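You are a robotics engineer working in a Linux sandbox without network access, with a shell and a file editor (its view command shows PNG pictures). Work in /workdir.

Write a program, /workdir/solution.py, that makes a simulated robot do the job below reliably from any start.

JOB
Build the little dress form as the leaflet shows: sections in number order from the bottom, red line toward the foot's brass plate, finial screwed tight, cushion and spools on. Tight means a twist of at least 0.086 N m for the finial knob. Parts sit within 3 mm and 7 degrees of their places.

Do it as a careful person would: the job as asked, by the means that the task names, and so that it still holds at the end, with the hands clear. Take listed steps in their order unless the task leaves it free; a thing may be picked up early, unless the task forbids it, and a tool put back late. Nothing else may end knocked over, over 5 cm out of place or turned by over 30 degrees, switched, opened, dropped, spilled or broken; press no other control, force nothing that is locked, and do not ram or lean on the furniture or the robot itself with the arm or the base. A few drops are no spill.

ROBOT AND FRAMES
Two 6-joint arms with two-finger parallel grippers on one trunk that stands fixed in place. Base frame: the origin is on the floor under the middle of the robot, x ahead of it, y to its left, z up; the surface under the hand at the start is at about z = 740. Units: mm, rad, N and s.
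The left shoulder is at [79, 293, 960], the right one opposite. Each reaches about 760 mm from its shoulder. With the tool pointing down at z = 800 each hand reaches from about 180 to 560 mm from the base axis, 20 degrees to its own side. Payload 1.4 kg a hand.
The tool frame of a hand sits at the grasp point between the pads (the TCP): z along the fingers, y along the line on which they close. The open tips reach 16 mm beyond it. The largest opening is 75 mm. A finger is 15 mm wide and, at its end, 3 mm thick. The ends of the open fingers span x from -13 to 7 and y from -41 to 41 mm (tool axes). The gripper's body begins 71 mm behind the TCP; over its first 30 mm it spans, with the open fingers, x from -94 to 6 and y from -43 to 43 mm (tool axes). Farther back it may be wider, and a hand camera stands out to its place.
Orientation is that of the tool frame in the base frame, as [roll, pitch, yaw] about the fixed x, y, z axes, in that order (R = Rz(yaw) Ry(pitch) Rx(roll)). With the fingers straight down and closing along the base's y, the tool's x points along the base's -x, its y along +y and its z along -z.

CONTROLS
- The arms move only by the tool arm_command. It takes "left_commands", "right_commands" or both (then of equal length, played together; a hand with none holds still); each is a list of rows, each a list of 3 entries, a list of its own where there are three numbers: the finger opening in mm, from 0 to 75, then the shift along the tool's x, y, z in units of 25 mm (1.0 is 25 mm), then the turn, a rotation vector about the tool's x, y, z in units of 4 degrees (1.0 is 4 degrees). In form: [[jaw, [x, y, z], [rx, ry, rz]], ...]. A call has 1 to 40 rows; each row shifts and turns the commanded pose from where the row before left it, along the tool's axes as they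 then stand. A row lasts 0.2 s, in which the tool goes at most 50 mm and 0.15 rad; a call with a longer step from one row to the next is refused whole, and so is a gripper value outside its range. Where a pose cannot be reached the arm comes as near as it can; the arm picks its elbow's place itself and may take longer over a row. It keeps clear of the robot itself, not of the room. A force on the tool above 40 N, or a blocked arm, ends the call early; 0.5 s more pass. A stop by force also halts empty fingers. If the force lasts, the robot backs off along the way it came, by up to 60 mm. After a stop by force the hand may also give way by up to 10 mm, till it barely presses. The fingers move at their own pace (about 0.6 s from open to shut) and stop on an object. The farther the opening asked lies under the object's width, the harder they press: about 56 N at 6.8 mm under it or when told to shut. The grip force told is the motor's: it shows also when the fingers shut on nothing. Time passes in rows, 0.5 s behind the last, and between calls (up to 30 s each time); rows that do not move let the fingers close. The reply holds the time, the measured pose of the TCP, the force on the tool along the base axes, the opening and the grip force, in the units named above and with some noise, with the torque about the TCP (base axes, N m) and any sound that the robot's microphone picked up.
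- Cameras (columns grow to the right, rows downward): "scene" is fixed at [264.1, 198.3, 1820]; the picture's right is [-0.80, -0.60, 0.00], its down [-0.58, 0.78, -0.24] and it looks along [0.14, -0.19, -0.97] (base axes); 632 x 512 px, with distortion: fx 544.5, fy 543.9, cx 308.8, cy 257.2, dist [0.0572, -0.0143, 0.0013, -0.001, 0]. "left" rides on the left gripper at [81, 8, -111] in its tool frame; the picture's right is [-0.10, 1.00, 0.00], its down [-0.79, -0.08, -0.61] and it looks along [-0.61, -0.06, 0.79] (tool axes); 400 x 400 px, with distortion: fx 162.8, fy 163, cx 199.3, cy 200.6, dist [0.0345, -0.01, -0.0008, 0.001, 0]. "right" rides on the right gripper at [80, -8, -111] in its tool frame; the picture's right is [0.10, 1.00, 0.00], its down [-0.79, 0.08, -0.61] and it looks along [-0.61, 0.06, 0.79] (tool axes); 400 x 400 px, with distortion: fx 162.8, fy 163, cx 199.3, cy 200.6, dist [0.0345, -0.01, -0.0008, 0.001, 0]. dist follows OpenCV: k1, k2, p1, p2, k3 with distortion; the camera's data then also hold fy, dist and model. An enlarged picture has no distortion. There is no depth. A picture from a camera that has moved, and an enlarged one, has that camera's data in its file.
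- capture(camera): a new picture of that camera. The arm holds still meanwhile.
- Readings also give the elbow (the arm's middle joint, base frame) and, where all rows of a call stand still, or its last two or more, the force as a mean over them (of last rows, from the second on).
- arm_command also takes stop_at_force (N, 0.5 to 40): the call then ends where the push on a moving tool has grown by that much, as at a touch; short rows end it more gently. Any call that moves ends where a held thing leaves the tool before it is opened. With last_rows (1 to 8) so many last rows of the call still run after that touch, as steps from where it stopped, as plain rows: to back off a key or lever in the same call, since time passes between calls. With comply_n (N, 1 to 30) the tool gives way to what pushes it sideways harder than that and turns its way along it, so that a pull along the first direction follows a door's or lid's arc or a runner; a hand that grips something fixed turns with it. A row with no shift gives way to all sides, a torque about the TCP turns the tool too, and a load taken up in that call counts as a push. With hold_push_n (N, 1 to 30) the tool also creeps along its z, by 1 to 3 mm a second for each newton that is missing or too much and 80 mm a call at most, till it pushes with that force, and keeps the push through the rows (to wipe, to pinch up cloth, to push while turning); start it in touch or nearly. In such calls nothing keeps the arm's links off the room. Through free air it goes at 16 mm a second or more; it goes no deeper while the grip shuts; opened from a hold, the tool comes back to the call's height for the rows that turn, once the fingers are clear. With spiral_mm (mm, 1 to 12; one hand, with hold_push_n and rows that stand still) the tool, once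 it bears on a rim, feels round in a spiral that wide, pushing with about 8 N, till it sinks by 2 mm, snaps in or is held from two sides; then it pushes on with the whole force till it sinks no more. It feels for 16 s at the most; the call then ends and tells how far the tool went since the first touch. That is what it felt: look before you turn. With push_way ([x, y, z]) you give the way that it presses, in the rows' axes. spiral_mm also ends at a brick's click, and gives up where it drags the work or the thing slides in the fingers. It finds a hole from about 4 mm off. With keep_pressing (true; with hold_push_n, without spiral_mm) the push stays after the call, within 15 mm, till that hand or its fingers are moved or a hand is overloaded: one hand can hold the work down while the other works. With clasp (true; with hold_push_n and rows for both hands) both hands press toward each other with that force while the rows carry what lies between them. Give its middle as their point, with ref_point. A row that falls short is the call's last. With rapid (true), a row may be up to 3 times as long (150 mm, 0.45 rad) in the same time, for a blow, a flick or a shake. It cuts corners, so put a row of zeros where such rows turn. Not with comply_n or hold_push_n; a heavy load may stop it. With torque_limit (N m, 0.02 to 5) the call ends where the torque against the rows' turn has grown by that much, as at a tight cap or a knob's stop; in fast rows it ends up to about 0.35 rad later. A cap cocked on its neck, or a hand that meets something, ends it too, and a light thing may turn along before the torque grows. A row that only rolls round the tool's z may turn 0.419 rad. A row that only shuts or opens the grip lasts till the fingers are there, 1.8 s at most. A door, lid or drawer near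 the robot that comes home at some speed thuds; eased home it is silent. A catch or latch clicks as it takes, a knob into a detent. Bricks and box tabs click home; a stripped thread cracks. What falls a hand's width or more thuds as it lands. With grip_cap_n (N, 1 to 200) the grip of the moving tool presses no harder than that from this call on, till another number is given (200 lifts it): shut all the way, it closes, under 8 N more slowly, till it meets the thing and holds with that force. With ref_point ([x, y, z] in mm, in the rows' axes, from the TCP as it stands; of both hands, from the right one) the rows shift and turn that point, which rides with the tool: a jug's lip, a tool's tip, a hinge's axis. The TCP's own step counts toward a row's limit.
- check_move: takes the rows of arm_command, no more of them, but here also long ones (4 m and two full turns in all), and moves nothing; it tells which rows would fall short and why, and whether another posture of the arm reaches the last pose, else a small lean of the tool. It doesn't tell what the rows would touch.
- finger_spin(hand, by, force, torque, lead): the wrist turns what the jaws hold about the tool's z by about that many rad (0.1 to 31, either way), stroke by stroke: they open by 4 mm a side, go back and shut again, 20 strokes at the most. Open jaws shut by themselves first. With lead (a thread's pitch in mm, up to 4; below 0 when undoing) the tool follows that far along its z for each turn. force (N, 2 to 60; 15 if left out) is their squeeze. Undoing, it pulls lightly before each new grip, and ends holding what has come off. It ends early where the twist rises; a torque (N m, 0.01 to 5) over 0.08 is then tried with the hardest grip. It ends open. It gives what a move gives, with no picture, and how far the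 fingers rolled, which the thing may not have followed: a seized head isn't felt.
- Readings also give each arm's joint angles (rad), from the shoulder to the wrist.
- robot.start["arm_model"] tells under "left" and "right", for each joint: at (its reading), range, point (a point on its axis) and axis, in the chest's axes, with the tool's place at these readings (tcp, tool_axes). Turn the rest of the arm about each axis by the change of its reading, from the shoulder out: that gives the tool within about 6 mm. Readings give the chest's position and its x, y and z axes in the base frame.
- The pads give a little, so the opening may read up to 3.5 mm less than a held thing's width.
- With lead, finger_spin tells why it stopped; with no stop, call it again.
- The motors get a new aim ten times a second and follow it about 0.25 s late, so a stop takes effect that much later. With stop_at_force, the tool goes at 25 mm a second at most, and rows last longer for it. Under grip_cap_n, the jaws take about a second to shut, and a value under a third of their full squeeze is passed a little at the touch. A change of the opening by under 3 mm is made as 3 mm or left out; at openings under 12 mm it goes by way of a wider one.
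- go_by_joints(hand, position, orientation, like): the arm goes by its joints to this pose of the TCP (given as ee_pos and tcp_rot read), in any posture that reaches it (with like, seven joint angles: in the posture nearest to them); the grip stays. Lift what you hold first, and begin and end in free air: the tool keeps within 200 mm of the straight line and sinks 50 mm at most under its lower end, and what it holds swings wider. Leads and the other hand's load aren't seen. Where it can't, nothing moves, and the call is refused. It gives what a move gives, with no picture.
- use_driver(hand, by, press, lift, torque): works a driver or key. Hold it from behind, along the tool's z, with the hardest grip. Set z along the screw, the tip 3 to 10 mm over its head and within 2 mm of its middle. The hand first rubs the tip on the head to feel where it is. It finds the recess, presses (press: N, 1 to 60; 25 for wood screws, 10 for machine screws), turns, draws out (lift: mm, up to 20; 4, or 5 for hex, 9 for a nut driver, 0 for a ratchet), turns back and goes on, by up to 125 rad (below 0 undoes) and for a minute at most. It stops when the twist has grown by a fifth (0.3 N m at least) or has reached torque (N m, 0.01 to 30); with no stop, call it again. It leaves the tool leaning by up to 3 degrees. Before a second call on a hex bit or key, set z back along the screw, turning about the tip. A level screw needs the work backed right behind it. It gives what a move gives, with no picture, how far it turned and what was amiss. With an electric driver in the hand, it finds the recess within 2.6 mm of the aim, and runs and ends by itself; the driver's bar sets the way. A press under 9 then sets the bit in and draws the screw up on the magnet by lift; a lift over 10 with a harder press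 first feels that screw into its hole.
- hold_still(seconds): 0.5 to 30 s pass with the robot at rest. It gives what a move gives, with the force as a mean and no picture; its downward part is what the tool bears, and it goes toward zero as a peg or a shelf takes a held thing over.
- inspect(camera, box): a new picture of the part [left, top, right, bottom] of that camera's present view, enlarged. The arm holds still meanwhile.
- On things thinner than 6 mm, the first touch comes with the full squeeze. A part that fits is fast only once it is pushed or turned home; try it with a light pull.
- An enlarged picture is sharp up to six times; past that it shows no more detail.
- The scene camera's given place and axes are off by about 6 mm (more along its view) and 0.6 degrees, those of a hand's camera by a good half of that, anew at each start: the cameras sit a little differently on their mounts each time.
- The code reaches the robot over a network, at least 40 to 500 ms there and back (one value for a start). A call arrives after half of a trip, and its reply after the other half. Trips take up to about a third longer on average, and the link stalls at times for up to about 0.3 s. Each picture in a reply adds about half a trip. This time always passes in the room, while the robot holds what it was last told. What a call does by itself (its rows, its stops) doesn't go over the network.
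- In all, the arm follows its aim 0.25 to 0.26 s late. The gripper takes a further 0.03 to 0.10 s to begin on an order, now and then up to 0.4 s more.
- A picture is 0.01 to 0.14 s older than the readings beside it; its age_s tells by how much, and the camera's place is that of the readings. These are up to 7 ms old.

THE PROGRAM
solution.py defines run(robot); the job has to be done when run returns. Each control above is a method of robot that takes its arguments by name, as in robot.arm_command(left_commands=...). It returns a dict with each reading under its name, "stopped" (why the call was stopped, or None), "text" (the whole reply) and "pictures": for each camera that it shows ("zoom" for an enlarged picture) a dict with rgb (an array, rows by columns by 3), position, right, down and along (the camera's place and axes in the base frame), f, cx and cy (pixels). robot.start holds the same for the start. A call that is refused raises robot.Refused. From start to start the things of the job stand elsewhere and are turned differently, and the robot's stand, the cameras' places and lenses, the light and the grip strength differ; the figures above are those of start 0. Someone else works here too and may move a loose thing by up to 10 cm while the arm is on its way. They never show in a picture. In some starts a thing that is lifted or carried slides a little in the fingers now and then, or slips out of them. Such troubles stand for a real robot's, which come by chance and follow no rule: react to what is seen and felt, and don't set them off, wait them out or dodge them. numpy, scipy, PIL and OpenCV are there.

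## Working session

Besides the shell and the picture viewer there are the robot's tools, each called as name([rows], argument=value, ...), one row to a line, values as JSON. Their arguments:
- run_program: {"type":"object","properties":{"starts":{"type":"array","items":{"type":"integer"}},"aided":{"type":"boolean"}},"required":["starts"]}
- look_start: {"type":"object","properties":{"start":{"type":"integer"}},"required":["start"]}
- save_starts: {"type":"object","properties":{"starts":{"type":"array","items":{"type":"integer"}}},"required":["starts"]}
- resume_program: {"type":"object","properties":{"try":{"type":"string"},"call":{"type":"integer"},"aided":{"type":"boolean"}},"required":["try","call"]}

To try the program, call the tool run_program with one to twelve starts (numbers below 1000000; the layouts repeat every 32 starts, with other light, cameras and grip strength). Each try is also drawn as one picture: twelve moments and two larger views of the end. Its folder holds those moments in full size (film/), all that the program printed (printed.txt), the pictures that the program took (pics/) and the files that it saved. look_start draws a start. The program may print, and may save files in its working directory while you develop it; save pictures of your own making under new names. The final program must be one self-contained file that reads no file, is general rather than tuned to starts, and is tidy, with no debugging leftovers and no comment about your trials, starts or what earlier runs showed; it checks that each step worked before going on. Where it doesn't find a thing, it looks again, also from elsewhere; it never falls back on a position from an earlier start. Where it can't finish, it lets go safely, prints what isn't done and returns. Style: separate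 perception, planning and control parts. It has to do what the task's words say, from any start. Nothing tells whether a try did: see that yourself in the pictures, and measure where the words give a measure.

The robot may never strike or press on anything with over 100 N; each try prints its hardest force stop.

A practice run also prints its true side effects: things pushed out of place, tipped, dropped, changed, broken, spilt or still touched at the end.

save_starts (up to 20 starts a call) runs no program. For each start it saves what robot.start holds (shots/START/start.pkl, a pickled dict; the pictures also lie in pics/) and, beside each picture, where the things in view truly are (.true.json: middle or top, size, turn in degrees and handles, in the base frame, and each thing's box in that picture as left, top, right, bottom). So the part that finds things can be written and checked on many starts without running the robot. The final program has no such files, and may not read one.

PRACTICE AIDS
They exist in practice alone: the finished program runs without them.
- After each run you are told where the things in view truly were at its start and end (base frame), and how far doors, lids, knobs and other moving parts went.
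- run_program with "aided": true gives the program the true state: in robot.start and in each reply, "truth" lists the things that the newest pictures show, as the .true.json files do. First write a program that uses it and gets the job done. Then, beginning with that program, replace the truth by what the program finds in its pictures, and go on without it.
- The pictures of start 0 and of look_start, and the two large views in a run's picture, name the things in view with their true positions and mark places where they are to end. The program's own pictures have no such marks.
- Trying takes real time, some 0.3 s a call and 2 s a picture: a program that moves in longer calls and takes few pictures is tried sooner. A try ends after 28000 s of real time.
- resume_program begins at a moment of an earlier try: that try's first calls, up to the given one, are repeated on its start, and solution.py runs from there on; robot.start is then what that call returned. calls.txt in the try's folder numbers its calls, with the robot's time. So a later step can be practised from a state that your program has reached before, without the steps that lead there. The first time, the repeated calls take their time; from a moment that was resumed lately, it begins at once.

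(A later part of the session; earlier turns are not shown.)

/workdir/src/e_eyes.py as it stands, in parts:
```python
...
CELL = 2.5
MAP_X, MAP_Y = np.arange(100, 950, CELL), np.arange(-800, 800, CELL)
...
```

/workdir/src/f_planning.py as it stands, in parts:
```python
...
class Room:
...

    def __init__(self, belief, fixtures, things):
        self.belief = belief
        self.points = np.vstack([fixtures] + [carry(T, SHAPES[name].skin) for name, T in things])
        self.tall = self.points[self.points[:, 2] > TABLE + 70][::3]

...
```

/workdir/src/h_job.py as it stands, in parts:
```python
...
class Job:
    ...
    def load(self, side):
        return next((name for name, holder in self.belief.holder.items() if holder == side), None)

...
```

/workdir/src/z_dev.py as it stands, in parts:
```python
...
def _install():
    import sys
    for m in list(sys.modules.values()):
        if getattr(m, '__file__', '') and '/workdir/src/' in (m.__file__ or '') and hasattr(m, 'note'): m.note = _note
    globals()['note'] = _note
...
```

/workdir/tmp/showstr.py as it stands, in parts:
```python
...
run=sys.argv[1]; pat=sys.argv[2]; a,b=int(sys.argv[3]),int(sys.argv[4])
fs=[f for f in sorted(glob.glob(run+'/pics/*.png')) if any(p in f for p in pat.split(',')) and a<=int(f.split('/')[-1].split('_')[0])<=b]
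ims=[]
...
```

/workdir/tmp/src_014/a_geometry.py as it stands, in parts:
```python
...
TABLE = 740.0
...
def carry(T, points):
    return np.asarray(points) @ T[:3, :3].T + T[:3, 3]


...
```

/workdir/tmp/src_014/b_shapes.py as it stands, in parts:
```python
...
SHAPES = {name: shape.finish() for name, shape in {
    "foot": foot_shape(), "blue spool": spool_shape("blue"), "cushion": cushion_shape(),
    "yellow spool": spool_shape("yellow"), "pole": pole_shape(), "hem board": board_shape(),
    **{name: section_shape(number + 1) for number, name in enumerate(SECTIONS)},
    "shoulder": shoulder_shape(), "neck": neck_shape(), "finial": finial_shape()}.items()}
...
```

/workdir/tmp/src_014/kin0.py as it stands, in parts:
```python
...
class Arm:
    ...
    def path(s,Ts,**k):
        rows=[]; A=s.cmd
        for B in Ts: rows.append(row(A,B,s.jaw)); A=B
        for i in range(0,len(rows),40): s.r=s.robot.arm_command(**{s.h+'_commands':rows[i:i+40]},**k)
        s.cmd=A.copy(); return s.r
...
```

```bash
cd /workdir; for s in 0 1 4 5 6; do echo == $s; sed -n '1,/CRASH/p' runs/015_start$s/log.txt | tail -n 30 | grep -v -E "px=(0.[6-9]|[1-9]).*True" | tail -n 12 | cut -c1-140; done; grep -E "MISSING|249|24.\.. +-4[45]" runs/015_start8/log.txt | cut -c1-150
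```

```text
== 0
[c106 p63 t150] plan foot True left 1.58 0.38 
[c109 p64 t158] measure foot q=0.70 n=247 px=0.50 True 4.49  chi=2
[c111 p65 t163] settle [ 1.7 -1.   2.2] 
[c112 p65 t168] settle [ 1.3 -1.1 -0.5] 
[c114 p66 t169] measure foot q=0.51 n=175 px=0.47 True 2.10  chi=2
[c114 p66 t169] at [-1.9  2.4 -4.1] 
[c115 p66 t174] settle [-0.8  0.3  0.5] 
[c116 p66 t175] gripped foot gap 19.90 width 20.00 force [ 0.2 -0.4 -0.2] moved [-1.2 -0.3  0.2] 
[c118 p67 t177] measure foot q=0.49 n=170 px=0.51 False 7.10  chi=2
[c118 p67 t177] measure foot q=0.49 n=169 px=0.51 False 16.64  chi=2
[c118 p67 t177] measure foot q=0.48 n=164 px=0.51 False 34.40  chi=2
[c118 p67 t177] CRASH Traceback (most recent call last):
== 1
[c63 p46 t60] measure section 6 q=0.47 n=15 px=3.59 False 1.26  chi=0
[c63 p46 t60] measure cushion q=0.48 n=11 px=3.53 False 1.37  chi=2
[c64 p46 t65] COMPARE gauge [1.3 0.6 6.4] worst 1.0 mm yaw 1.1 [] 
[c64 p46 t65] ===== search 
[c64 p46 t65] ===== foot 
[c64 p46 t65] plan pole False left 2.99 0.38 
[c66 p47 t72] measure pole q=0.75 n=176 px=0.25 True 2.83  chi=1
[c68 p48 t77] settle [-0.2  1.7 -0.2] 
[c70 p49 t79] measure pole q=0.68 n=159 px=0.23 True 1.56  chi=2
[c70 p49 t79] at [-0.1  0.3  1.1] 
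[c71 p49 t82] gripped pole gap 0.00 width 11.40 force [-0.9 -0.6  0.1] moved [ 0.4 -0.5  3.4] 
[c71 p49 t82] CRASH Traceback (most recent call last):
== 4
[c78 p53 t80] measure hem board q=0.88 n=329 px=0.23 True 4.19  chi=0
[c78 p53 t80] lifted hem board gap 55.20 force [-0.3  0.  -0.8] slid [-0.5 -0.1 -0.  -0.1 -0.   0.1] 
[c81 p55 t85] measure hem board q=0.87 n=323 px=0.23 True 2.99  chi=0
[c82 p55 t90] settle [-0.1 -0.4  0.2] 
[c83 p55 t91] down [ 0.   0.3 -0.5] [0.2 0.1 1.6] 
[c86 p56 t95] measure hem board q=0.96 n=379 px=0.26 True 7.26  chi=1
[c86 p56 t95] plan section 2 False left 7.46 0.38 
[c88 p57 t100] measure section 2 q=0.77 n=279 px=0.29 True 3.25  chi=0
[c89 p58 t100] measure section 5 q=0.49 n=21 px=1.90 False 0.65  chi=2
[c90 p58 t106] settle [-0.9  0.7  0. ] 
[c92 p59 t107] measure section 2 q=0.04 n=9 px=0.26 False 1.63  chi=1
[c92 p59 t107] CRASH Traceback (most recent call last):
== 5
[c102 p66 t123] lifted section 2 gap 56.80 force [ 0.3  0.6 -1.6] slid [ 0.5 -0.   0.2  0.2 -0.2 -0.3] 
[c105 p68 t128] measure section 2 q=0.93 n=371 px=0.25 True 3.01  chi=0
[c106 p68 t134] settle [-4.3 -0.8 -3. ] 
[c107 p68 t138] settle [-2.6  1.  -2.8] 
[c108 p68 t142] settle [-2.1 -1.9 -1.7] 
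[c111 p68 t147] down [-9.6 -2.7 -8.7] [-2.7 -1.7 11.2] 
[c114 p69 t150] measure section 2 q=0.94 n=375 px=0.27 True 5.88  chi=22
[c114 p69 t150] plan foot True right 1.23 0.38 
[c117 p70 t156] measure foot q=0.64 n=225 px=0.51 True 4.37  chi=1
[c119 p71 t162] settle [-1.1 -1.6 -0.6] 
[c121 p72 t163] measure foot q=0.45 n=153 px=0.47 False 2.09  chi=1
[c121 p72 t163] CRASH Traceback (most recent call last):
== 6
[c255 p115 t491] seated [ 0.2 -0.4 -0.2  0.1 -0.   0. ] 
[c258 p116 t495] measure yellow spool q=0.72 n=220 px=0.23 True 2.79  chi=0
[c258 p116 t495] measure foot q=0.67 n=148 px=0.33 True 1.31  chi=1
[c258 p116 t495] left [True, True] [ 0.  -0.5 -0.1  0.1  0.  -0. ] 
[c258 p116 t495] ===== pole 
[c258 p116 t495] plan pole True left 1.10 0.38 
[c261 p117 t503] measure pole q=0.71 n=175 px=0.25 True 2.57  chi=1
[c263 p118 t509] settle [ 0.5 -0.1 -0.9] 
[c265 p119 t511] measure pole q=0.72 n=197 px=0.23 True 1.46  chi=2
[c265 p119 t511] at [ 0.1  0.2 -0.6] 
[c266 p119 t514] gripped pole gap 0.00 width 11.40 force [-0.3 -1.1 -0.3] moved [0.8 1.  3.1] 
[c266 p119 t514] CRASH Traceback (most recent call last):
[c71 p53 t69] MISSING blue spool [249.0, -452.0, 756.0] 
```

```bash
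cd /workdir; cat > tmp/last.py <<'E'
import sys,glob,cv2,numpy as np
# last.py out run:first:count ...   (picture indices as in the log's p-number; negative = from the end)
ims=[]
for a in sys.argv[1:]:
    run,i,n=a.split(':'); i=int(i); n=int(n)
    d=glob.glob('/workdir/runs/'+run.replace('/','_start'))[0]
    fs=sorted([f for f in glob.glob(d+'/pics/*.png') if not f.split('/')[-1].startswith('000_')],key=lambda f:int(f.split('/')[-1].split('_')[0]))
    i=len(fs)+i if i<0 else i-1
    for k in range(i,min(i+n,len(fs))):
        im=cv2.resize(cv2.imread(fs[k]),(380,380),interpolation=cv2.INTER_AREA); im=(255*(im/255.)**0.75).astype(np.uint8); cv2.putText(im,'%s p%d'%(run,k+1),(4,16),0,0.55,(0,255,255),2); ims.append(im)
cols=min(len(ims),4 if len(ims)!=6 else 3)
while len(ims)%cols: ims.append(np.zeros_like(ims[0]))
cv2.imwrite('/workdir/tmp/o.png',np.vstack([np.hstack(ims[i:i+cols]) for i in range(0,len(ims),cols)]))
E
python3 tmp/last.py 015/0:-2:2 015/1:-3:3 015/6:-3:3 015/4:-2:2 015/5:-2:2
```

```text
(no output)
```

View /workdir/tmp/o.png

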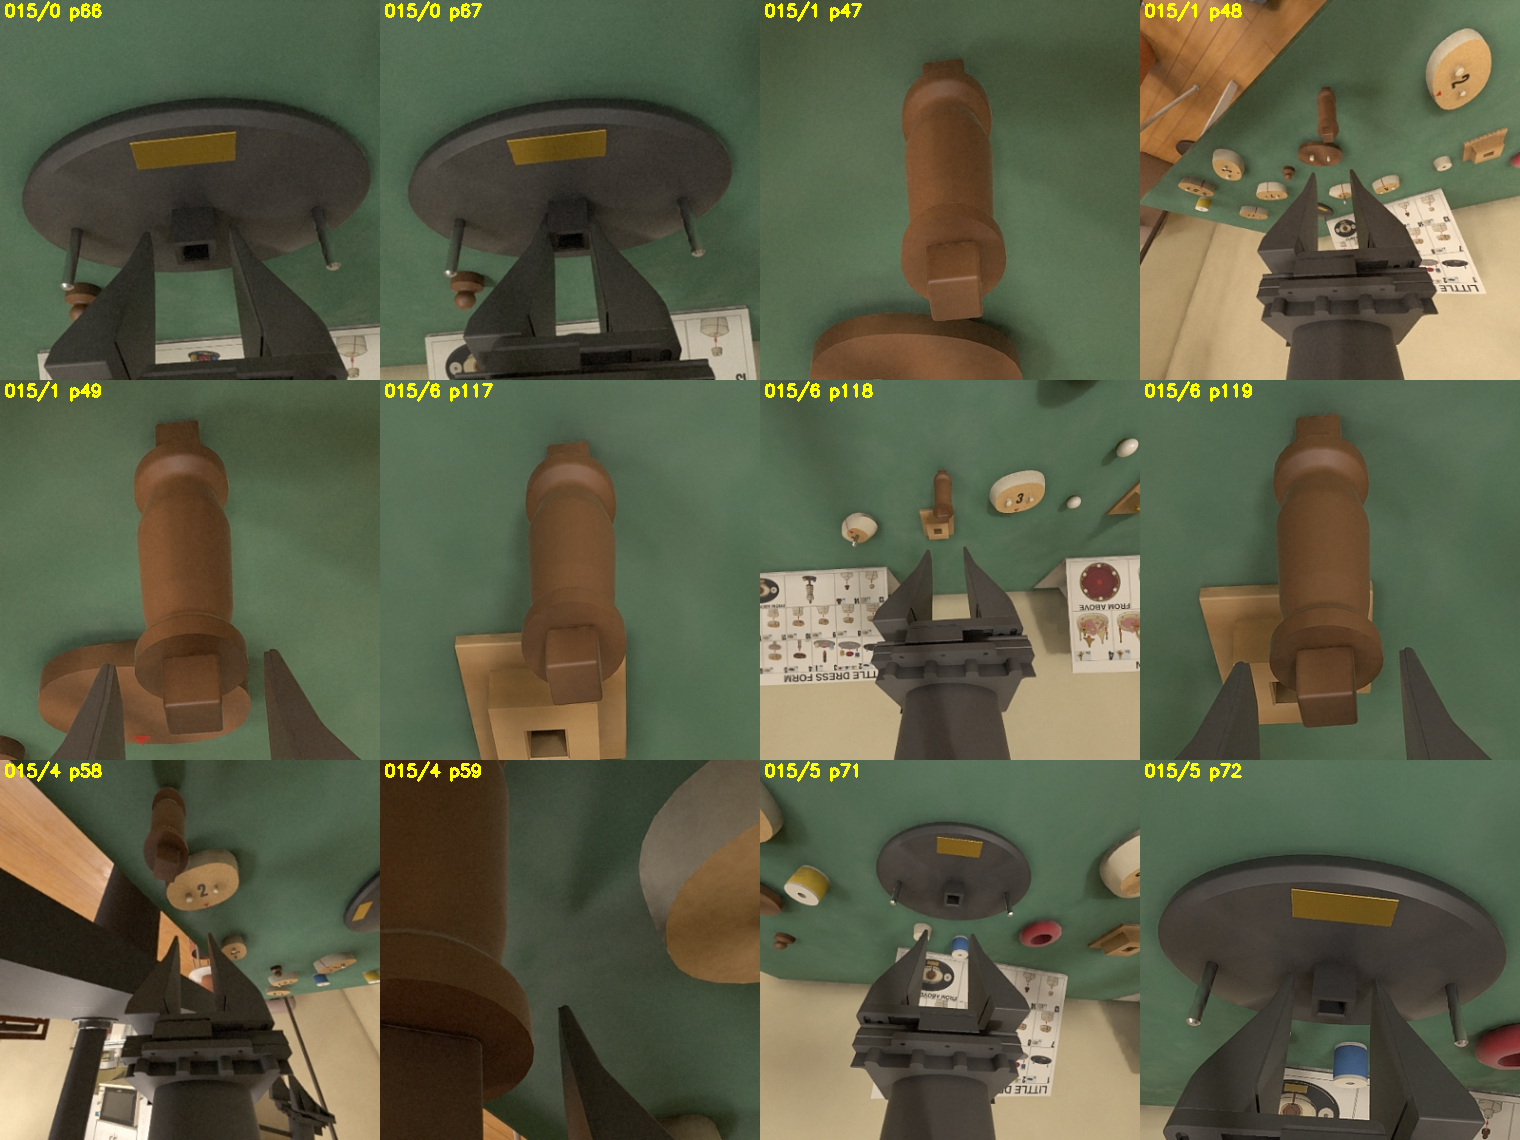

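```bash
cd /workdir; cat > tmp/showmap.py <<'E'
import sys,glob,pickle,cv2,numpy as np
sys.path.insert(0,'/workdir/src')
from h_job import *
ims=[]
for a in sys.argv[1:]:
    d=glob.glob('/workdir/runs/'+a.replace('/','_start'))[0]
    st=pickle.load(open(sorted(glob.glob(d+'/ck_*'))[0],'rb')); P=st['planner']
    im=np.zeros((*P['free'].shape,3),np.uint8); im[P['free']>0]=(40,90,40)
    F=P['fixtures']; F=F[np.argsort(F[:,2])]
    for x,y,z in F:
        i,j=int((x-MAP_X[0])/CELL),int((y-MAP_Y[0])/CELL)
        if 0<=i<im.shape[0] and 0<=j<im.shape[1]: im[i,j]=cv2.applyColorMap(np.uint8([[min(255,(z-TABLE)*1.6)]]),cv2.COLORMAP_JET)[0,0]
    for n,T in st['belief']['poses'].items():
        c=(carry(T,SHAPES[n].vertices)[:,1::-1]-[MAP_Y[0],MAP_X[0]])/CELL; cv2.polylines(im,[cv2.convexHull(c.astype(np.int32))],True,(255,255,255))
    im=cv2.resize(im[::-1,::-1],None,fx=1.4,fy=1.4,interpolation=cv2.INTER_NEAREST).copy(); cv2.putText(im,a,(4,16),0,0.6,(0,255,255),2)
    sc=cv2.imread(d+'/pics/000_scene.png'); sc=cv2.resize(sc,(int(632*im.shape[0]/512),im.shape[0]))
    ims.append(np.hstack([im,sc]))
cv2.imwrite('/workdir/tmp/o.png',np.vstack(ims))
E
python3 tmp/showmap.py 015/5 015/8; grep identify runs/015_start8/log.txt | cut -c1-100 | awk '$6<300'; python3 - <<'E'
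import pickle
L=pickle.load(open('/workdir/runs/015_start0/log.pkl','rb'))
for n,k,r in L[-4:]: print(n,r.get('left_ee_pos'),r.get('left_force'),r.get('left_finger_gap'),r.get('left_grasp_force'),[ (t['centre'],t['tilt']) for t in r.get('truth') or [] if 'foot' in t['name']])
E
```

```text
[c6 p3 t5] identify [267.5 157.5 750. ] 31.441832 section 2 1.02 r0.97 | section 1 0.74 r1.00 | sect
[c7 p4 t5] identify [455. 270. 750.] 26.434996 section 4 1.11 r1.00 | section 4 0.36 r1.00 | section
[c11 p8 t5] identify [470. 115. 750.] 14.217082 pole 0.80 r1.00 | pole 0.68 r1.00 | pole 0.58 r1.00 
[c12 p9 t5] identify [307.5  32.5 750. ] 27.498554 cushion 0.58 r1.00 
[c14 p11 t5] identify [435.   27.5 750. ] 30.20209 shoulder 1.12 r1.00 | shoulder 0.56 r1.00 | secti
[c15 p12 t5] identify [530. -25. 750.] 13.809696 neck 0.93 r1.00 
[c25 p20 t18] identify [515.  157.5 750. ] 29.36303 section 4 0.09 r0.72 | section 5 0.09 r1.00 | se
[c26 p21 t18] identify [652.5 185.  750. ] 31.196209 section 6 1.10 r1.00 | section 6 0.27 r1.00 | s
[c29 p23 t22] identify [517.5 155.  750. ] 28.348108 section 6 0.13 r0.81 | section 4 0.10 r0.69 | p
[c30 p24 t22] identify [697.5  22.5 750. ] 45.539055 section 4 0.15 r0.57 | shoulder 0.15 r1.00 | se
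[c39 p31 t31] identify [305.   22.5 750. ] 16.221514 cushion 0.65 r1.00 
[c40 p32 t31] identify [320. -90. 750.] 30.376818 hem board 1.11 r1.00 | hem board 0.63 r1.00 
[c41 p33 t31] identify [ 295. -205.  750.] 31.258402 section 3 1.08 r1.00 | section 3 0.54 r1.00 | s
[c51 p40 t42] identify [520. 150. 750.] 34.113693 section 5 0.11 r0.59 | section 5 0.11 r0.59 | hem 
[c65 p50 t57] identify [522.5 155.  750. ] 31.756613 section 5 0.13 r0.82 | section 5 0.12 r0.82 | s
[c68 p52 t61] identify [697.5  25.  750. ] 58.745876 shoulder 0.14 r1.00 | shoulder 0.12 r1.00 | sec
[c86 p65 t83] identify [520. 160. 750.] 28.803701 pole 0.12 r0.75 | section 5 0.11 r1.00 | section 4
[c89 p67 t87] identify [520. 155. 750.] 28.350672 section 1 0.16 r0.59 | section 1 0.13 r0.59 | sect
[c90 p68 t87] identify [710.   27.5 750. ] 42.121506 shoulder 0.14 r1.00 | section 3 0.13 r0.60 | se
[c94 p72 t87] identify [790.  30. 750.] 43.45707 section 7 0.14 r0.57 | section 3 0.13 r0.72 | secti
[c106 p79 t107] identify [520. 150. 750.] 33.137974 section 6 0.13 r0.63 | section 5 0.11 r0.64 | he
[c116 p85 t119] identify [520.  152.5 750. ] 31.678928 section 5 0.11 r0.88 | section 4 0.10 r0.72 |
[c119 p87 t123] identify [692.5  25.  750. ] 54.974594 shoulder 0.12 r1.00 | shoulder 0.10 r1.00 | s
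arm_command [541.0, 67.2, 773.7] [-1.1, 0.9, 0.2] 40.0 0.0 [([544.0, 72.0, 763.0], 0)]
arm_command [541.0, 68.1, 773.6] [0.2, -0.4, -0.2] 19.9 55.4 [([544.0, 72.0, 763.0], 0)]
arm_command [537.4, 69.1, 776.7] [1.1, 0.0, -7.7] 19.9 55.8 [([540.0, 73.0, 764.0], 1)]
inspect None None None None [([540.0, 73.0, 764.0], 1)]
```

View /workdir/tmp/o.png

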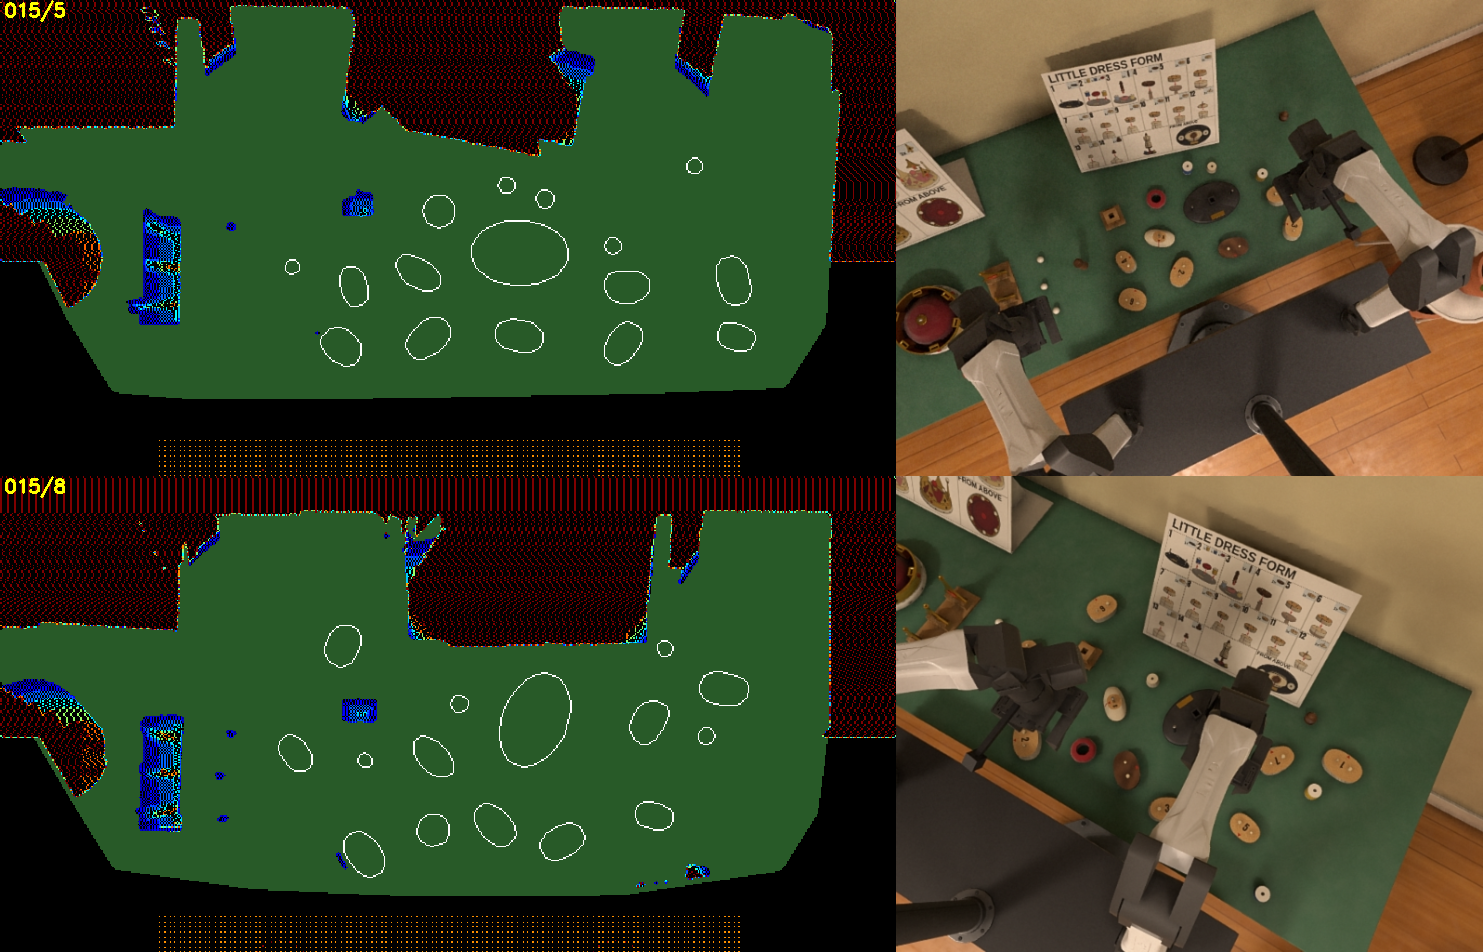

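```bash
cd /workdir; wc -l src/*.py tmp/*.py; ls runs | tail -20
```

```text
   163 src/a_geometry.py
   222 src/b_shapes.py
   246 src/c_vision.py
   130 src/d_belief.py
   252 src/e_eyes.py
   307 src/f_planning.py
   129 src/g_control.py
   287 src/h_job.py
    71 src/kin0.py
    64 src/models0.py
   112 src/vis0.py
   106 src/z_dev.py
    27 tmp/armfit.py
    27 tmp/armfit2.py
    14 tmp/build.py
    60 tmp/bundle.py
   126 tmp/collect1.py
    27 tmp/colstats.py
    25 tmp/fingerfit.py
    41 tmp/fingerfit2.py
    51 tmp/init_views.py
    13 tmp/last.py
    17 tmp/layouts.py
    22 tmp/main_probe.py
     8 tmp/main_steps.py
     5 tmp/main_survey.py
    13 tmp/mont.py
    21 tmp/plotf.py
    15 tmp/rect.py
    24 tmp/replay_aims.py
     8 tmp/sh.py
    21 tmp/showfit.py
    18 tmp/showmap.py
    12 tmp/showstr.py
  2684 total
007_start6
007_start9
008_start0
009_start0
009_start4
010_start0
010_start3
011_start0
011_start4
012_start4
013_start1
013_start4
014_start0
014_start4
015_start0
015_start1
015_start4
015_start5
015_start6
015_start8
```

```bash
cd /workdir; cat src/a_geometry.py src/b_shapes.py
```

```text
"""Builds the little dress form with two soft arms and their wrist cameras.

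Units are mm, rad and N. A pose is a 4 x 4 matrix; a twist is a shift followed by a rotation vector.
Each part has its origin in the middle of its underside, z up, and its front (red line, plate) at -y.
"""
import collections
import copy
import functools
import itertools
import math

import cv2
import numpy as np
from scipy import ndimage
from scipy.spatial import cKDTree
from scipy.spatial.transform import Rotation

# ======================================================================================================
# Geometry and kinematics
# ======================================================================================================

TABLE = 740.0
UP = np.array([0.0, 0.0, 1.0])
norm = np.linalg.norm


def rx(a):
    c, s = math.cos(a), math.sin(a)
    return np.array([[1, 0, 0], [0, c, -s], [0, s, c]])


def ry(a):
    c, s = math.cos(a), math.sin(a)
    return np.array([[c, 0, s], [0, 1, 0], [-s, 0, c]])


def rz(a):
    c, s = math.cos(a), math.sin(a)
    return np.array([[c, -s, 0], [s, c, 0], [0, 0, 1]])


def pose(R=np.eye(3), p=(0, 0, 0)):
    T = np.eye(4)
    T[:3, :3], T[:3, 3] = R, p
    return T


def shift(x, y, z):
    return pose(p=(x, y, z))


def inv(T):
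    return pose(T[:3, :3].T, -T[:3, :3].T @ T[:3, 3])


def carry(T, points):
    return np.asarray(points) @ T[:3, :3].T + T[:3, 3]


def nudge(t):
    """The pose of a twist."""
    return pose(cv2.Rodrigues(np.array(t[3:], float))[0], t[:3])


def twist(T):
    """The twist of a pose."""
    return np.concatenate([T[:3, 3], Rotation.from_matrix(T[:3, :3]).as_rotvec()])


def adjoint(T):
    """Takes small twists from the frame T to its parent frame."""
    x, y, z = T[:3, 3]
    A = np.zeros((6, 6))
    A[:3, :3] = A[3:, 3:] = T[:3, :3]
    A[:3, 3:] = np.array([[0, -z, y], [z, 0, -x], [-y, x, 0]]) @ T[:3, :3]
    return A


def blend(A, B, share):
    """The pose that lies a share of the straight way from A to B."""
    return A @ nudge(twist(inv(A) @ B) * share)


def wrap(angle):
    return (angle + math.pi) % math.tau - math.pi


def heading(T):
    return math.atan2(T[1, 0], T[0, 0])


def lean(T):
    """How far the z axis of a pose is off the vertical."""
    return math.acos(np.clip(T[2, 2], -1, 1))


def standing(x, y, yaw=0.0):
    return pose(rz(yaw), (x, y, TABLE))


DOWN = np.diag([-1.0, 1.0, -1.0])


def tool(position, azimuth, tilt):
    """A hand whose fingers close level and point down, tilted forward along the azimuth."""
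    return pose(rz(azimuth) @ ry(-tilt) @ DOWN, position)


SIDES = {"left": 1, "right": -1}
SHOULDER = {side: np.array([60.0, 300.0 * s, 960.0]) for side, s in SIDES.items()}
MOUNT = {side: pose(rz(math.pi / 2 + 0.0977 * s) @ rx(-0.659), (80.4, 7.87 * s, -110.8))
         for side, s in SIDES.items()}
UPPER_ARM, FOREARM, WRIST, HAND = 264.0, np.array([245.0, 0.0, 60.0]), 74.0, np.array([44.0, 0.0, 166.3])
JOINT_LOW = np.array([-2.5, -1.536, -1.15, -3.107, -1.536, -2.059])
JOINT_HIGH = np.array([2.5, 2.059, 1.483, -0.035, 1.536, 2.059])
LINK_MASS = np.array([1.4, 1.0, 0.4, 0.4, 0.9])


def chain(side, q):
    """The tool's pose, and a point on each joint's axis and that axis."""
    turned = rz(q[0])
    shoulder = SHOULDER[side] + turned[:, 0] * 20
    elbow = shoulder + (turned @ ry(q[1]))[:, 2] * UPPER_ARM
    wrist = elbow + turned @ ry(q[1] + q[2]) @ FOREARM
    pitched = turned @ ry(q[1] + q[2] + q[3])
    knuckle = wrist - pitched[:, 2] * WRIST
    R = pitched @ rx(-q[4]) @ rz(-q[5]) @ DOWN
    points = np.array([SHOULDER[side], shoulder, elbow, wrist, knuckle, knuckle])
    axes = np.array([UP, turned[:, 1], turned[:, 1], turned[:, 1], -pitched[:, 0], R[:, 2]])
    return pose(R, knuckle + R @ HAND), points, axes


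def forward(side, q):
    return chain(side, q)[0]


def joints(side, T):
    """The joint angles for a tool pose, and how far (rad) they stay inside their ranges."""
    knuckle = T[:3, 3] - T[:3, :3] @ HAND - SHOULDER[side]
    turn = math.atan2(knuckle[1], knuckle[0])
    M = rz(-turn) @ T[:3, :3] @ DOWN
    pitch = math.atan2(M[0, 2], M[2, 2])
    out = math.hypot(knuckle[0], knuckle[1]) - 20 + WRIST * math.sin(pitch)
    high = knuckle[2] + WRIST * math.cos(pitch)
    forearm = math.hypot(FOREARM[0], FOREARM[2])
    cosine = (out ** 2 + high ** 2 - UPPER_ARM ** 2 - forearm ** 2) / (2 * UPPER_ARM * forearm)
    bend = math.acos(max(-1.0, min(1.0, cosine)))
    lift = math.atan2(out, high) - math.atan2(forearm * math.sin(bend), UPPER_ARM + forearm * math.cos(bend))
    elbow = bend - math.atan2(FOREARM[0], FOREARM[2])
    q = np.array([turn, lift, elbow, pitch - lift - elbow, math.asin(max(-1.0, min(1.0, M[1, 2]))),
                  math.atan2(-M[1, 0], M[1, 1])])
    return q, min((q - JOINT_LOW).min(), (JOINT_HIGH - q).min())


def gravity_torques(T, points, axes):
    """What the arm's own weight puts on each joint, in N m."""
    masses = np.array([(points[1] + points[2]) / 2, (points[2] + points[3]) / 2, points[3], points[4],
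                       points[4] + T[:3, 2] * 55])
    torques = np.zeros(6)
    for joint, first in ((1, 0), (2, 1), (3, 3), (4, 4)):
        x, y, _ = LINK_MASS[first:] @ (masses[first:] - points[joint])
        torques[joint] = (axes[joint, 1] * x - axes[joint, 0] * y) * 0.00981
    return torques
from a_geometry import *

# ======================================================================================================
# Models of the parts and of the hand
# ======================================================================================================

# Colour of each material next to the felt's: log brightness, log red/green, log blue/green.
COLOURS = {
    "felt": (0.0, 0.0, 0.0), "cork": (0.48, 0.56, -0.24), "linen": (0.5, 0.38, 0.07), "peg": (0.8, 0.41, -0.01),
    "red": (-0.21, 1.5, 0.07), "wood": (-0.19, 0.68, -0.12), "dark wood": (-0.52, 0.65, -0.21),
    "iron": (-0.42, 0.38, 0.17), "dark iron": (-1.0, 0.28, 0.15), "brass": (0.0, 0.65, -0.95),
    "steel": (0.0, 0.33, 0.1), "cream": (0.92, 0.37, 0.14), "velvet": (-0.09, 1.25, 0.26),
    "blue": (0.0, -0.08, 0.68), "yellow": (0.16, 0.5, -0.88), "hole": (-1.2, 0.4, 0.0),
    "gripper": (-0.7, 0.33, 0.2),
}
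MATERIAL = {name: i for i, name in enumerate(COLOURS)}
PALETTE = np.array(list(COLOURS.values()))


def oval(half_width, front=None, back=None, power=2.0, corners=32):
    front = half_width if front is None else front
    back = front if back is None else back
    angle = np.arange(corners) * math.tau / corners
    c, s = np.cos(angle), np.sin(angle)
    return np.column_stack([half_width * np.sign(c) * abs(c) ** (2 / power),
                            np.where(s < 0, front, back) * np.sign(s) * abs(s) ** (2 / power)])


def disc(radius, corners=24):
    return oval(radius, corners=corners)


def rectangle(x0, x1, y0, y1):
    return np.array([[x1, y1], [x0, y1], [x0, y0], [x1, y0]], float)


def square(half):
    return rectangle(-half, half, -half, half)


class Shape:
    """A coloured triangle mesh that knows which of its edges show in a picture."""

    def __init__(self):
        self.vertices, self.faces, self.materials, self.edges = [], [], [], []

    def loft(self, rings, at=(0, 0), creased=False):
        """Adds a solid. A ring is (z, outline, material from there on, whether the ring is a sharp edge)."""
        n, first, face0 = len(rings[0][1]), len(self.vertices), len(self.faces)
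        for z, outline, _, _ in rings:
            self.vertices += [(x, y, z) for x, y in outline + at]
        self.vertices += [(*(outline.mean(0) + at), z) for z, outline, _, _ in (rings[-1], rings[0])]
        top, last = len(self.vertices) - 2, len(rings) - 1
        lid = face0 + 2 * n * last
        for k, (_, _, material, sharp) in enumerate(rings):
            for i in range(n):
                a, b = first + k * n + i, first + k * n + (i + 1) % n
                above = face0 + 2 * (k * n + i) if k < last else lid + i
                below = face0 + 2 * ((k - 1) * n + i) + 1 if k else lid + n + i
                self.edges.append((a, b, above, below, sharp))
                new = [(a, b, top)]
                if k < last:
                    new = [(a, b, b + n), (a, b + n, a + n)]
                    self.edges.append((a, a + n, above + 1, face0 + 2 * (k * n + (i - 1) % n), creased))
                self.faces += new
                self.materials += [MATERIAL[material]] * len(new)
        self.faces += [(first + (i + 1) % n, first + i, top + 1) for i in range(n)]
        self.materials += [MATERIAL[rings[0][2]]] * n
        return self

    def paint(self, outline, z, material):
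        """Adds a flat mark on a level face."""
        n, first, face = len(outline), len(self.vertices), len(self.faces)
        self.vertices += [(x, y, z + 0.02) for x, y in outline]
        self.faces += [(first, first + i, first + i + 1) for i in range(1, n - 1)]
        self.materials += [MATERIAL[material]] * (n - 2)
        self.edges += [(first + i, first + (i + 1) % n, face, face, True) for i in range(n)]
        return self

    def finish(self):
        """Freezes the mesh and spreads points over it: few for rating colours, many for keeping clear of it."""
        self.vertices, self.faces = np.array(self.vertices, float), np.array(self.faces)
        self.materials, self.edges = np.array(self.materials), np.array(self.edges, int)
        a, b, c = self.vertices[self.faces].transpose(1, 0, 2)
        self.normals = np.cross(b - a, c - a)
        areas = norm(self.normals, axis=1) / 2
        self.normals /= 2 * areas[:, None] + 1e-12
        self.low, self.high = self.vertices.min(0), self.vertices.max(0)
        self.middle, self.height = np.array([0, 0, (self.low[2] + self.high[2]) / 2]), self.high[2]
        self.radius, self.size = norm(self.vertices[:, :2], axis=1).max(), norm(self.high - self.low)
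        total = np.cumsum(areas * (self.materials != MATERIAL["hole"]))

        def scatter(count):
            face = np.searchsorted(total, (np.arange(count) + 0.5) / count * total[-1])
            u, v = (np.arange(count)[:, None] * [0.7548777, 0.5698403] % 1).T[:, :, None]
            return a[face] + np.sqrt(u) * ((b - a)[face] * v + (c - a)[face] * (1 - v)), face

        self.patches, face = scatter(240)
        self.patch_normals, self.patch_materials = self.normals[face], self.materials[face]
        self.patch_area = total[-1] / 240
        self.skin = np.vstack([self.vertices, scatter(int(total[-1] / 30))[0]])
        return self


# Half width, front and back of the form at each joint between sections, and half way up each section.
SEAMS = [(43, 27, 29), (43.5, 27, 31), (41, 26, 29), (35, 24, 24), (31, 22, 20), (34, 25, 22), (38, 34, 24),
         (41, 26, 24)]
BELLIES = [(43.7, 27.3, 30.3), (42.6, 26.7, 30.3), (38.4, 25.3, 26.7), (33.4, 23.2, 22.2), (32.9, 23.7, 21.4),
           (36.3, 29.9, 23.5), (39.9, 30.4, 24.5)]
SECTION, PEG, PEGS = 21.0, 8.0, ((-16.0, 4.0), (16.0, 2.75))
PIN = 62.6


def contour(half_width, front, back):
    return oval(half_width, front, back, 2.37)


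def with_mark(shape, z, front):
    return shape.paint([(0, 0.6 - front), (4, 7.1 - front), (-4, 7.1 - front)], z, "red")


def with_pegs(shape, z):
    for x, r in PEGS:
        shape.loft([(z, disc(r, 12), "linen", 0), (z + PEG - 1.35, disc(r, 12), "peg", 0),
                    (z + PEG, disc(r - 1.35, 12), "peg", 0)], (x, 0))
    return shape


def section_shape(number):
    shape = Shape().loft([(0, contour(*SEAMS[number - 1]), "linen", 1),
                          (SECTION / 2, contour(*BELLIES[number - 1]), "linen", 0),
                          (SECTION, contour(*SEAMS[number]), "cork", 1)])
    return with_mark(with_pegs(shape, SECTION), SECTION, SEAMS[number][1])


def board_shape():
    rim = np.array(SEAMS[0])
    shape = Shape().loft([(0, contour(*rim - 5.9), "dark wood", 1), (7, contour(*rim), "dark wood", 0),
                          (18, contour(*rim), "wood", 1)])
    return with_mark(with_pegs(shape, 18), 18, rim[1])


def shoulder_shape():
    shape = Shape().loft([(0, contour(*SEAMS[7]), "linen", 1), (9, contour(43.5, 22.4, 23.1), "linen", 0),
                          (14.2, contour(35.6, 19.8, 21), "linen", 0), (21, contour(19, 16, 17), "cork", 1)])
    shape.loft([(21, disc(3, 12), "steel", 0), (46, disc(3, 12), "steel", 0), (46.8, disc(2, 12), "steel", 0)])
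    return with_mark(shape, 21, 16)


def neck_shape():
    return Shape().loft([(0, disc(15.5), "linen", 1), (18, disc(13), "cream", 1), (18, disc(3.7), "hole", 1),
                         (1, disc(3.7), "hole", 0)])


def spool_shape(thread):
    return Shape().loft([(0, disc(14.55), "linen", 1), (3, disc(14.55), thread, 1), (29, disc(14.55), "linen", 1),
                         (32, disc(14.55), "cream", 1), (32, disc(3.8), "hole", 1), (1, disc(3.8), "hole", 0)])


def finial_shape():
    ball = [(20 + 9 * math.sin(a), disc(9 * math.cos(a)), "wood", 0) for a in np.radians([-40, -15, 10, 35, 58, 80])]
    return Shape().loft([(0, disc(14), "dark wood", 1), (10, disc(14), "wood", 1), (13.4, disc(6.3), "wood", 0),
                         *ball])


def cushion_shape():
    outside = [(10 + 10 * math.sin(a), disc(21.2 + 7.7 * math.cos(a)), "velvet", 0)
               for a in np.radians([-90, -55, -25, 0, 25, 55, 90])]
    return Shape().loft([*outside, (20, disc(14.9), "hole", 1), (0.1, disc(14.9), "felt", 0)])


def foot_shape():
    def plate(inset):
        return oval(86.7 - inset, 57.7 - inset, corners=48)

    shape = Shape().loft([(0, plate(0), "dark iron", 1), (8.25, plate(0), "iron", 0), (12, plate(4.8), "iron", 0)])
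    shape.loft([(12, square(10), "dark iron", 1), (32, square(10), "iron", 1), (32, square(6.1), "dark iron", 1),
                (13, square(6.1), "dark iron", 0)])
    for x in (-PIN, PIN):
        shape.loft([(12, disc(2.55, 12), "steel", 0), (44.9, disc(2.55, 12), "cream", 0),
                    (46.4, disc(1.05, 12), "cream", 0)], (x, 0))
    return shape.paint(rectangle(-20, 20, -50, -37.1), 12.5, "brass")


def pole_shape():
    turned = [(17.8, 12.45, "dark wood", 1), (22.6, 12.45, "wood", 0), (26.5, 9.0, "dark wood", 0),
              (38, 11.75, "dark wood", 0), (71.4, 9.9, "dark wood", 0), (75.4, 12.5, "dark wood", 0),
              (80, 12.5, "wood", 1)]
    shape = Shape().loft([(0, square(5.7), "dark wood", 1), (17.8, square(5.7), "wood", 0)])
    shape.loft([(z, disc(r), material, sharp) for z, r, material, sharp in turned])
    return shape.loft([(80, square(5.7), "dark wood", 1), (92.7, square(5.7), "wood", 1)])


SECTIONS = [f"section {number}" for number in range(1, 8)]
SHAPES = {name: shape.finish() for name, shape in {
    "foot": foot_shape(), "blue spool": spool_shape("blue"), "cushion": cushion_shape(),
    "yellow spool": spool_shape("yellow"), "pole": pole_shape(), "hem board": board_shape(),
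    **{name: section_shape(number + 1) for number, name in enumerate(SECTIONS)},
    "shoulder": shoulder_shape(), "neck": neck_shape(), "finial": finial_shape()}.items()}
ROUND = {"blue spool", "yellow spool", "cushion", "neck", "finial"}

# A finger's cross sections: the tool's z, its back edge (x), and its inner and outer face (y) when shut.
FINGER = [(-62, -90, 3.8, 23), (-53, -90, 3.5, 23), (-44, -65.6, 2.7, 21.4), (-33, -48.2, 2.0, 16.6),
          (-20, -36.7, 1.3, 11.2), (-7, -25.2, 0.5, 6.7), (4, -15.4, 0, 5.0), (16, -4.5, 0, 2.7)]
FINGER_FRONT, TIP, WIDEST = 7.0, 16.0, 75.0


def add_finger(shape, sign, gap):
    def outline(back, inner, outer):
        return rectangle(back, FINGER_FRONT, *sorted((sign * (gap / 2 + inner), sign * (gap / 2 + outer))))

    return shape.loft([(z, outline(*rest), "gripper", 0) for z, *rest in FINGER])


@functools.lru_cache(None)
def finger_shapes(gap):
    return [add_finger(Shape(), sign, gap).finish() for sign in (1, -1)]


OPEN_FINGERS = add_finger(add_finger(Shape(), 1, WIDEST), -1, WIDEST).finish()
PALM = [Shape().loft([(z, outline, "gripper", 0) for z in span]).finish() for span, outline in (
    ((-101, -58), rectangle(-94, 12, -62, 62)), ((-160, -101), disc(36, 12) + [-44, 0]))]
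```

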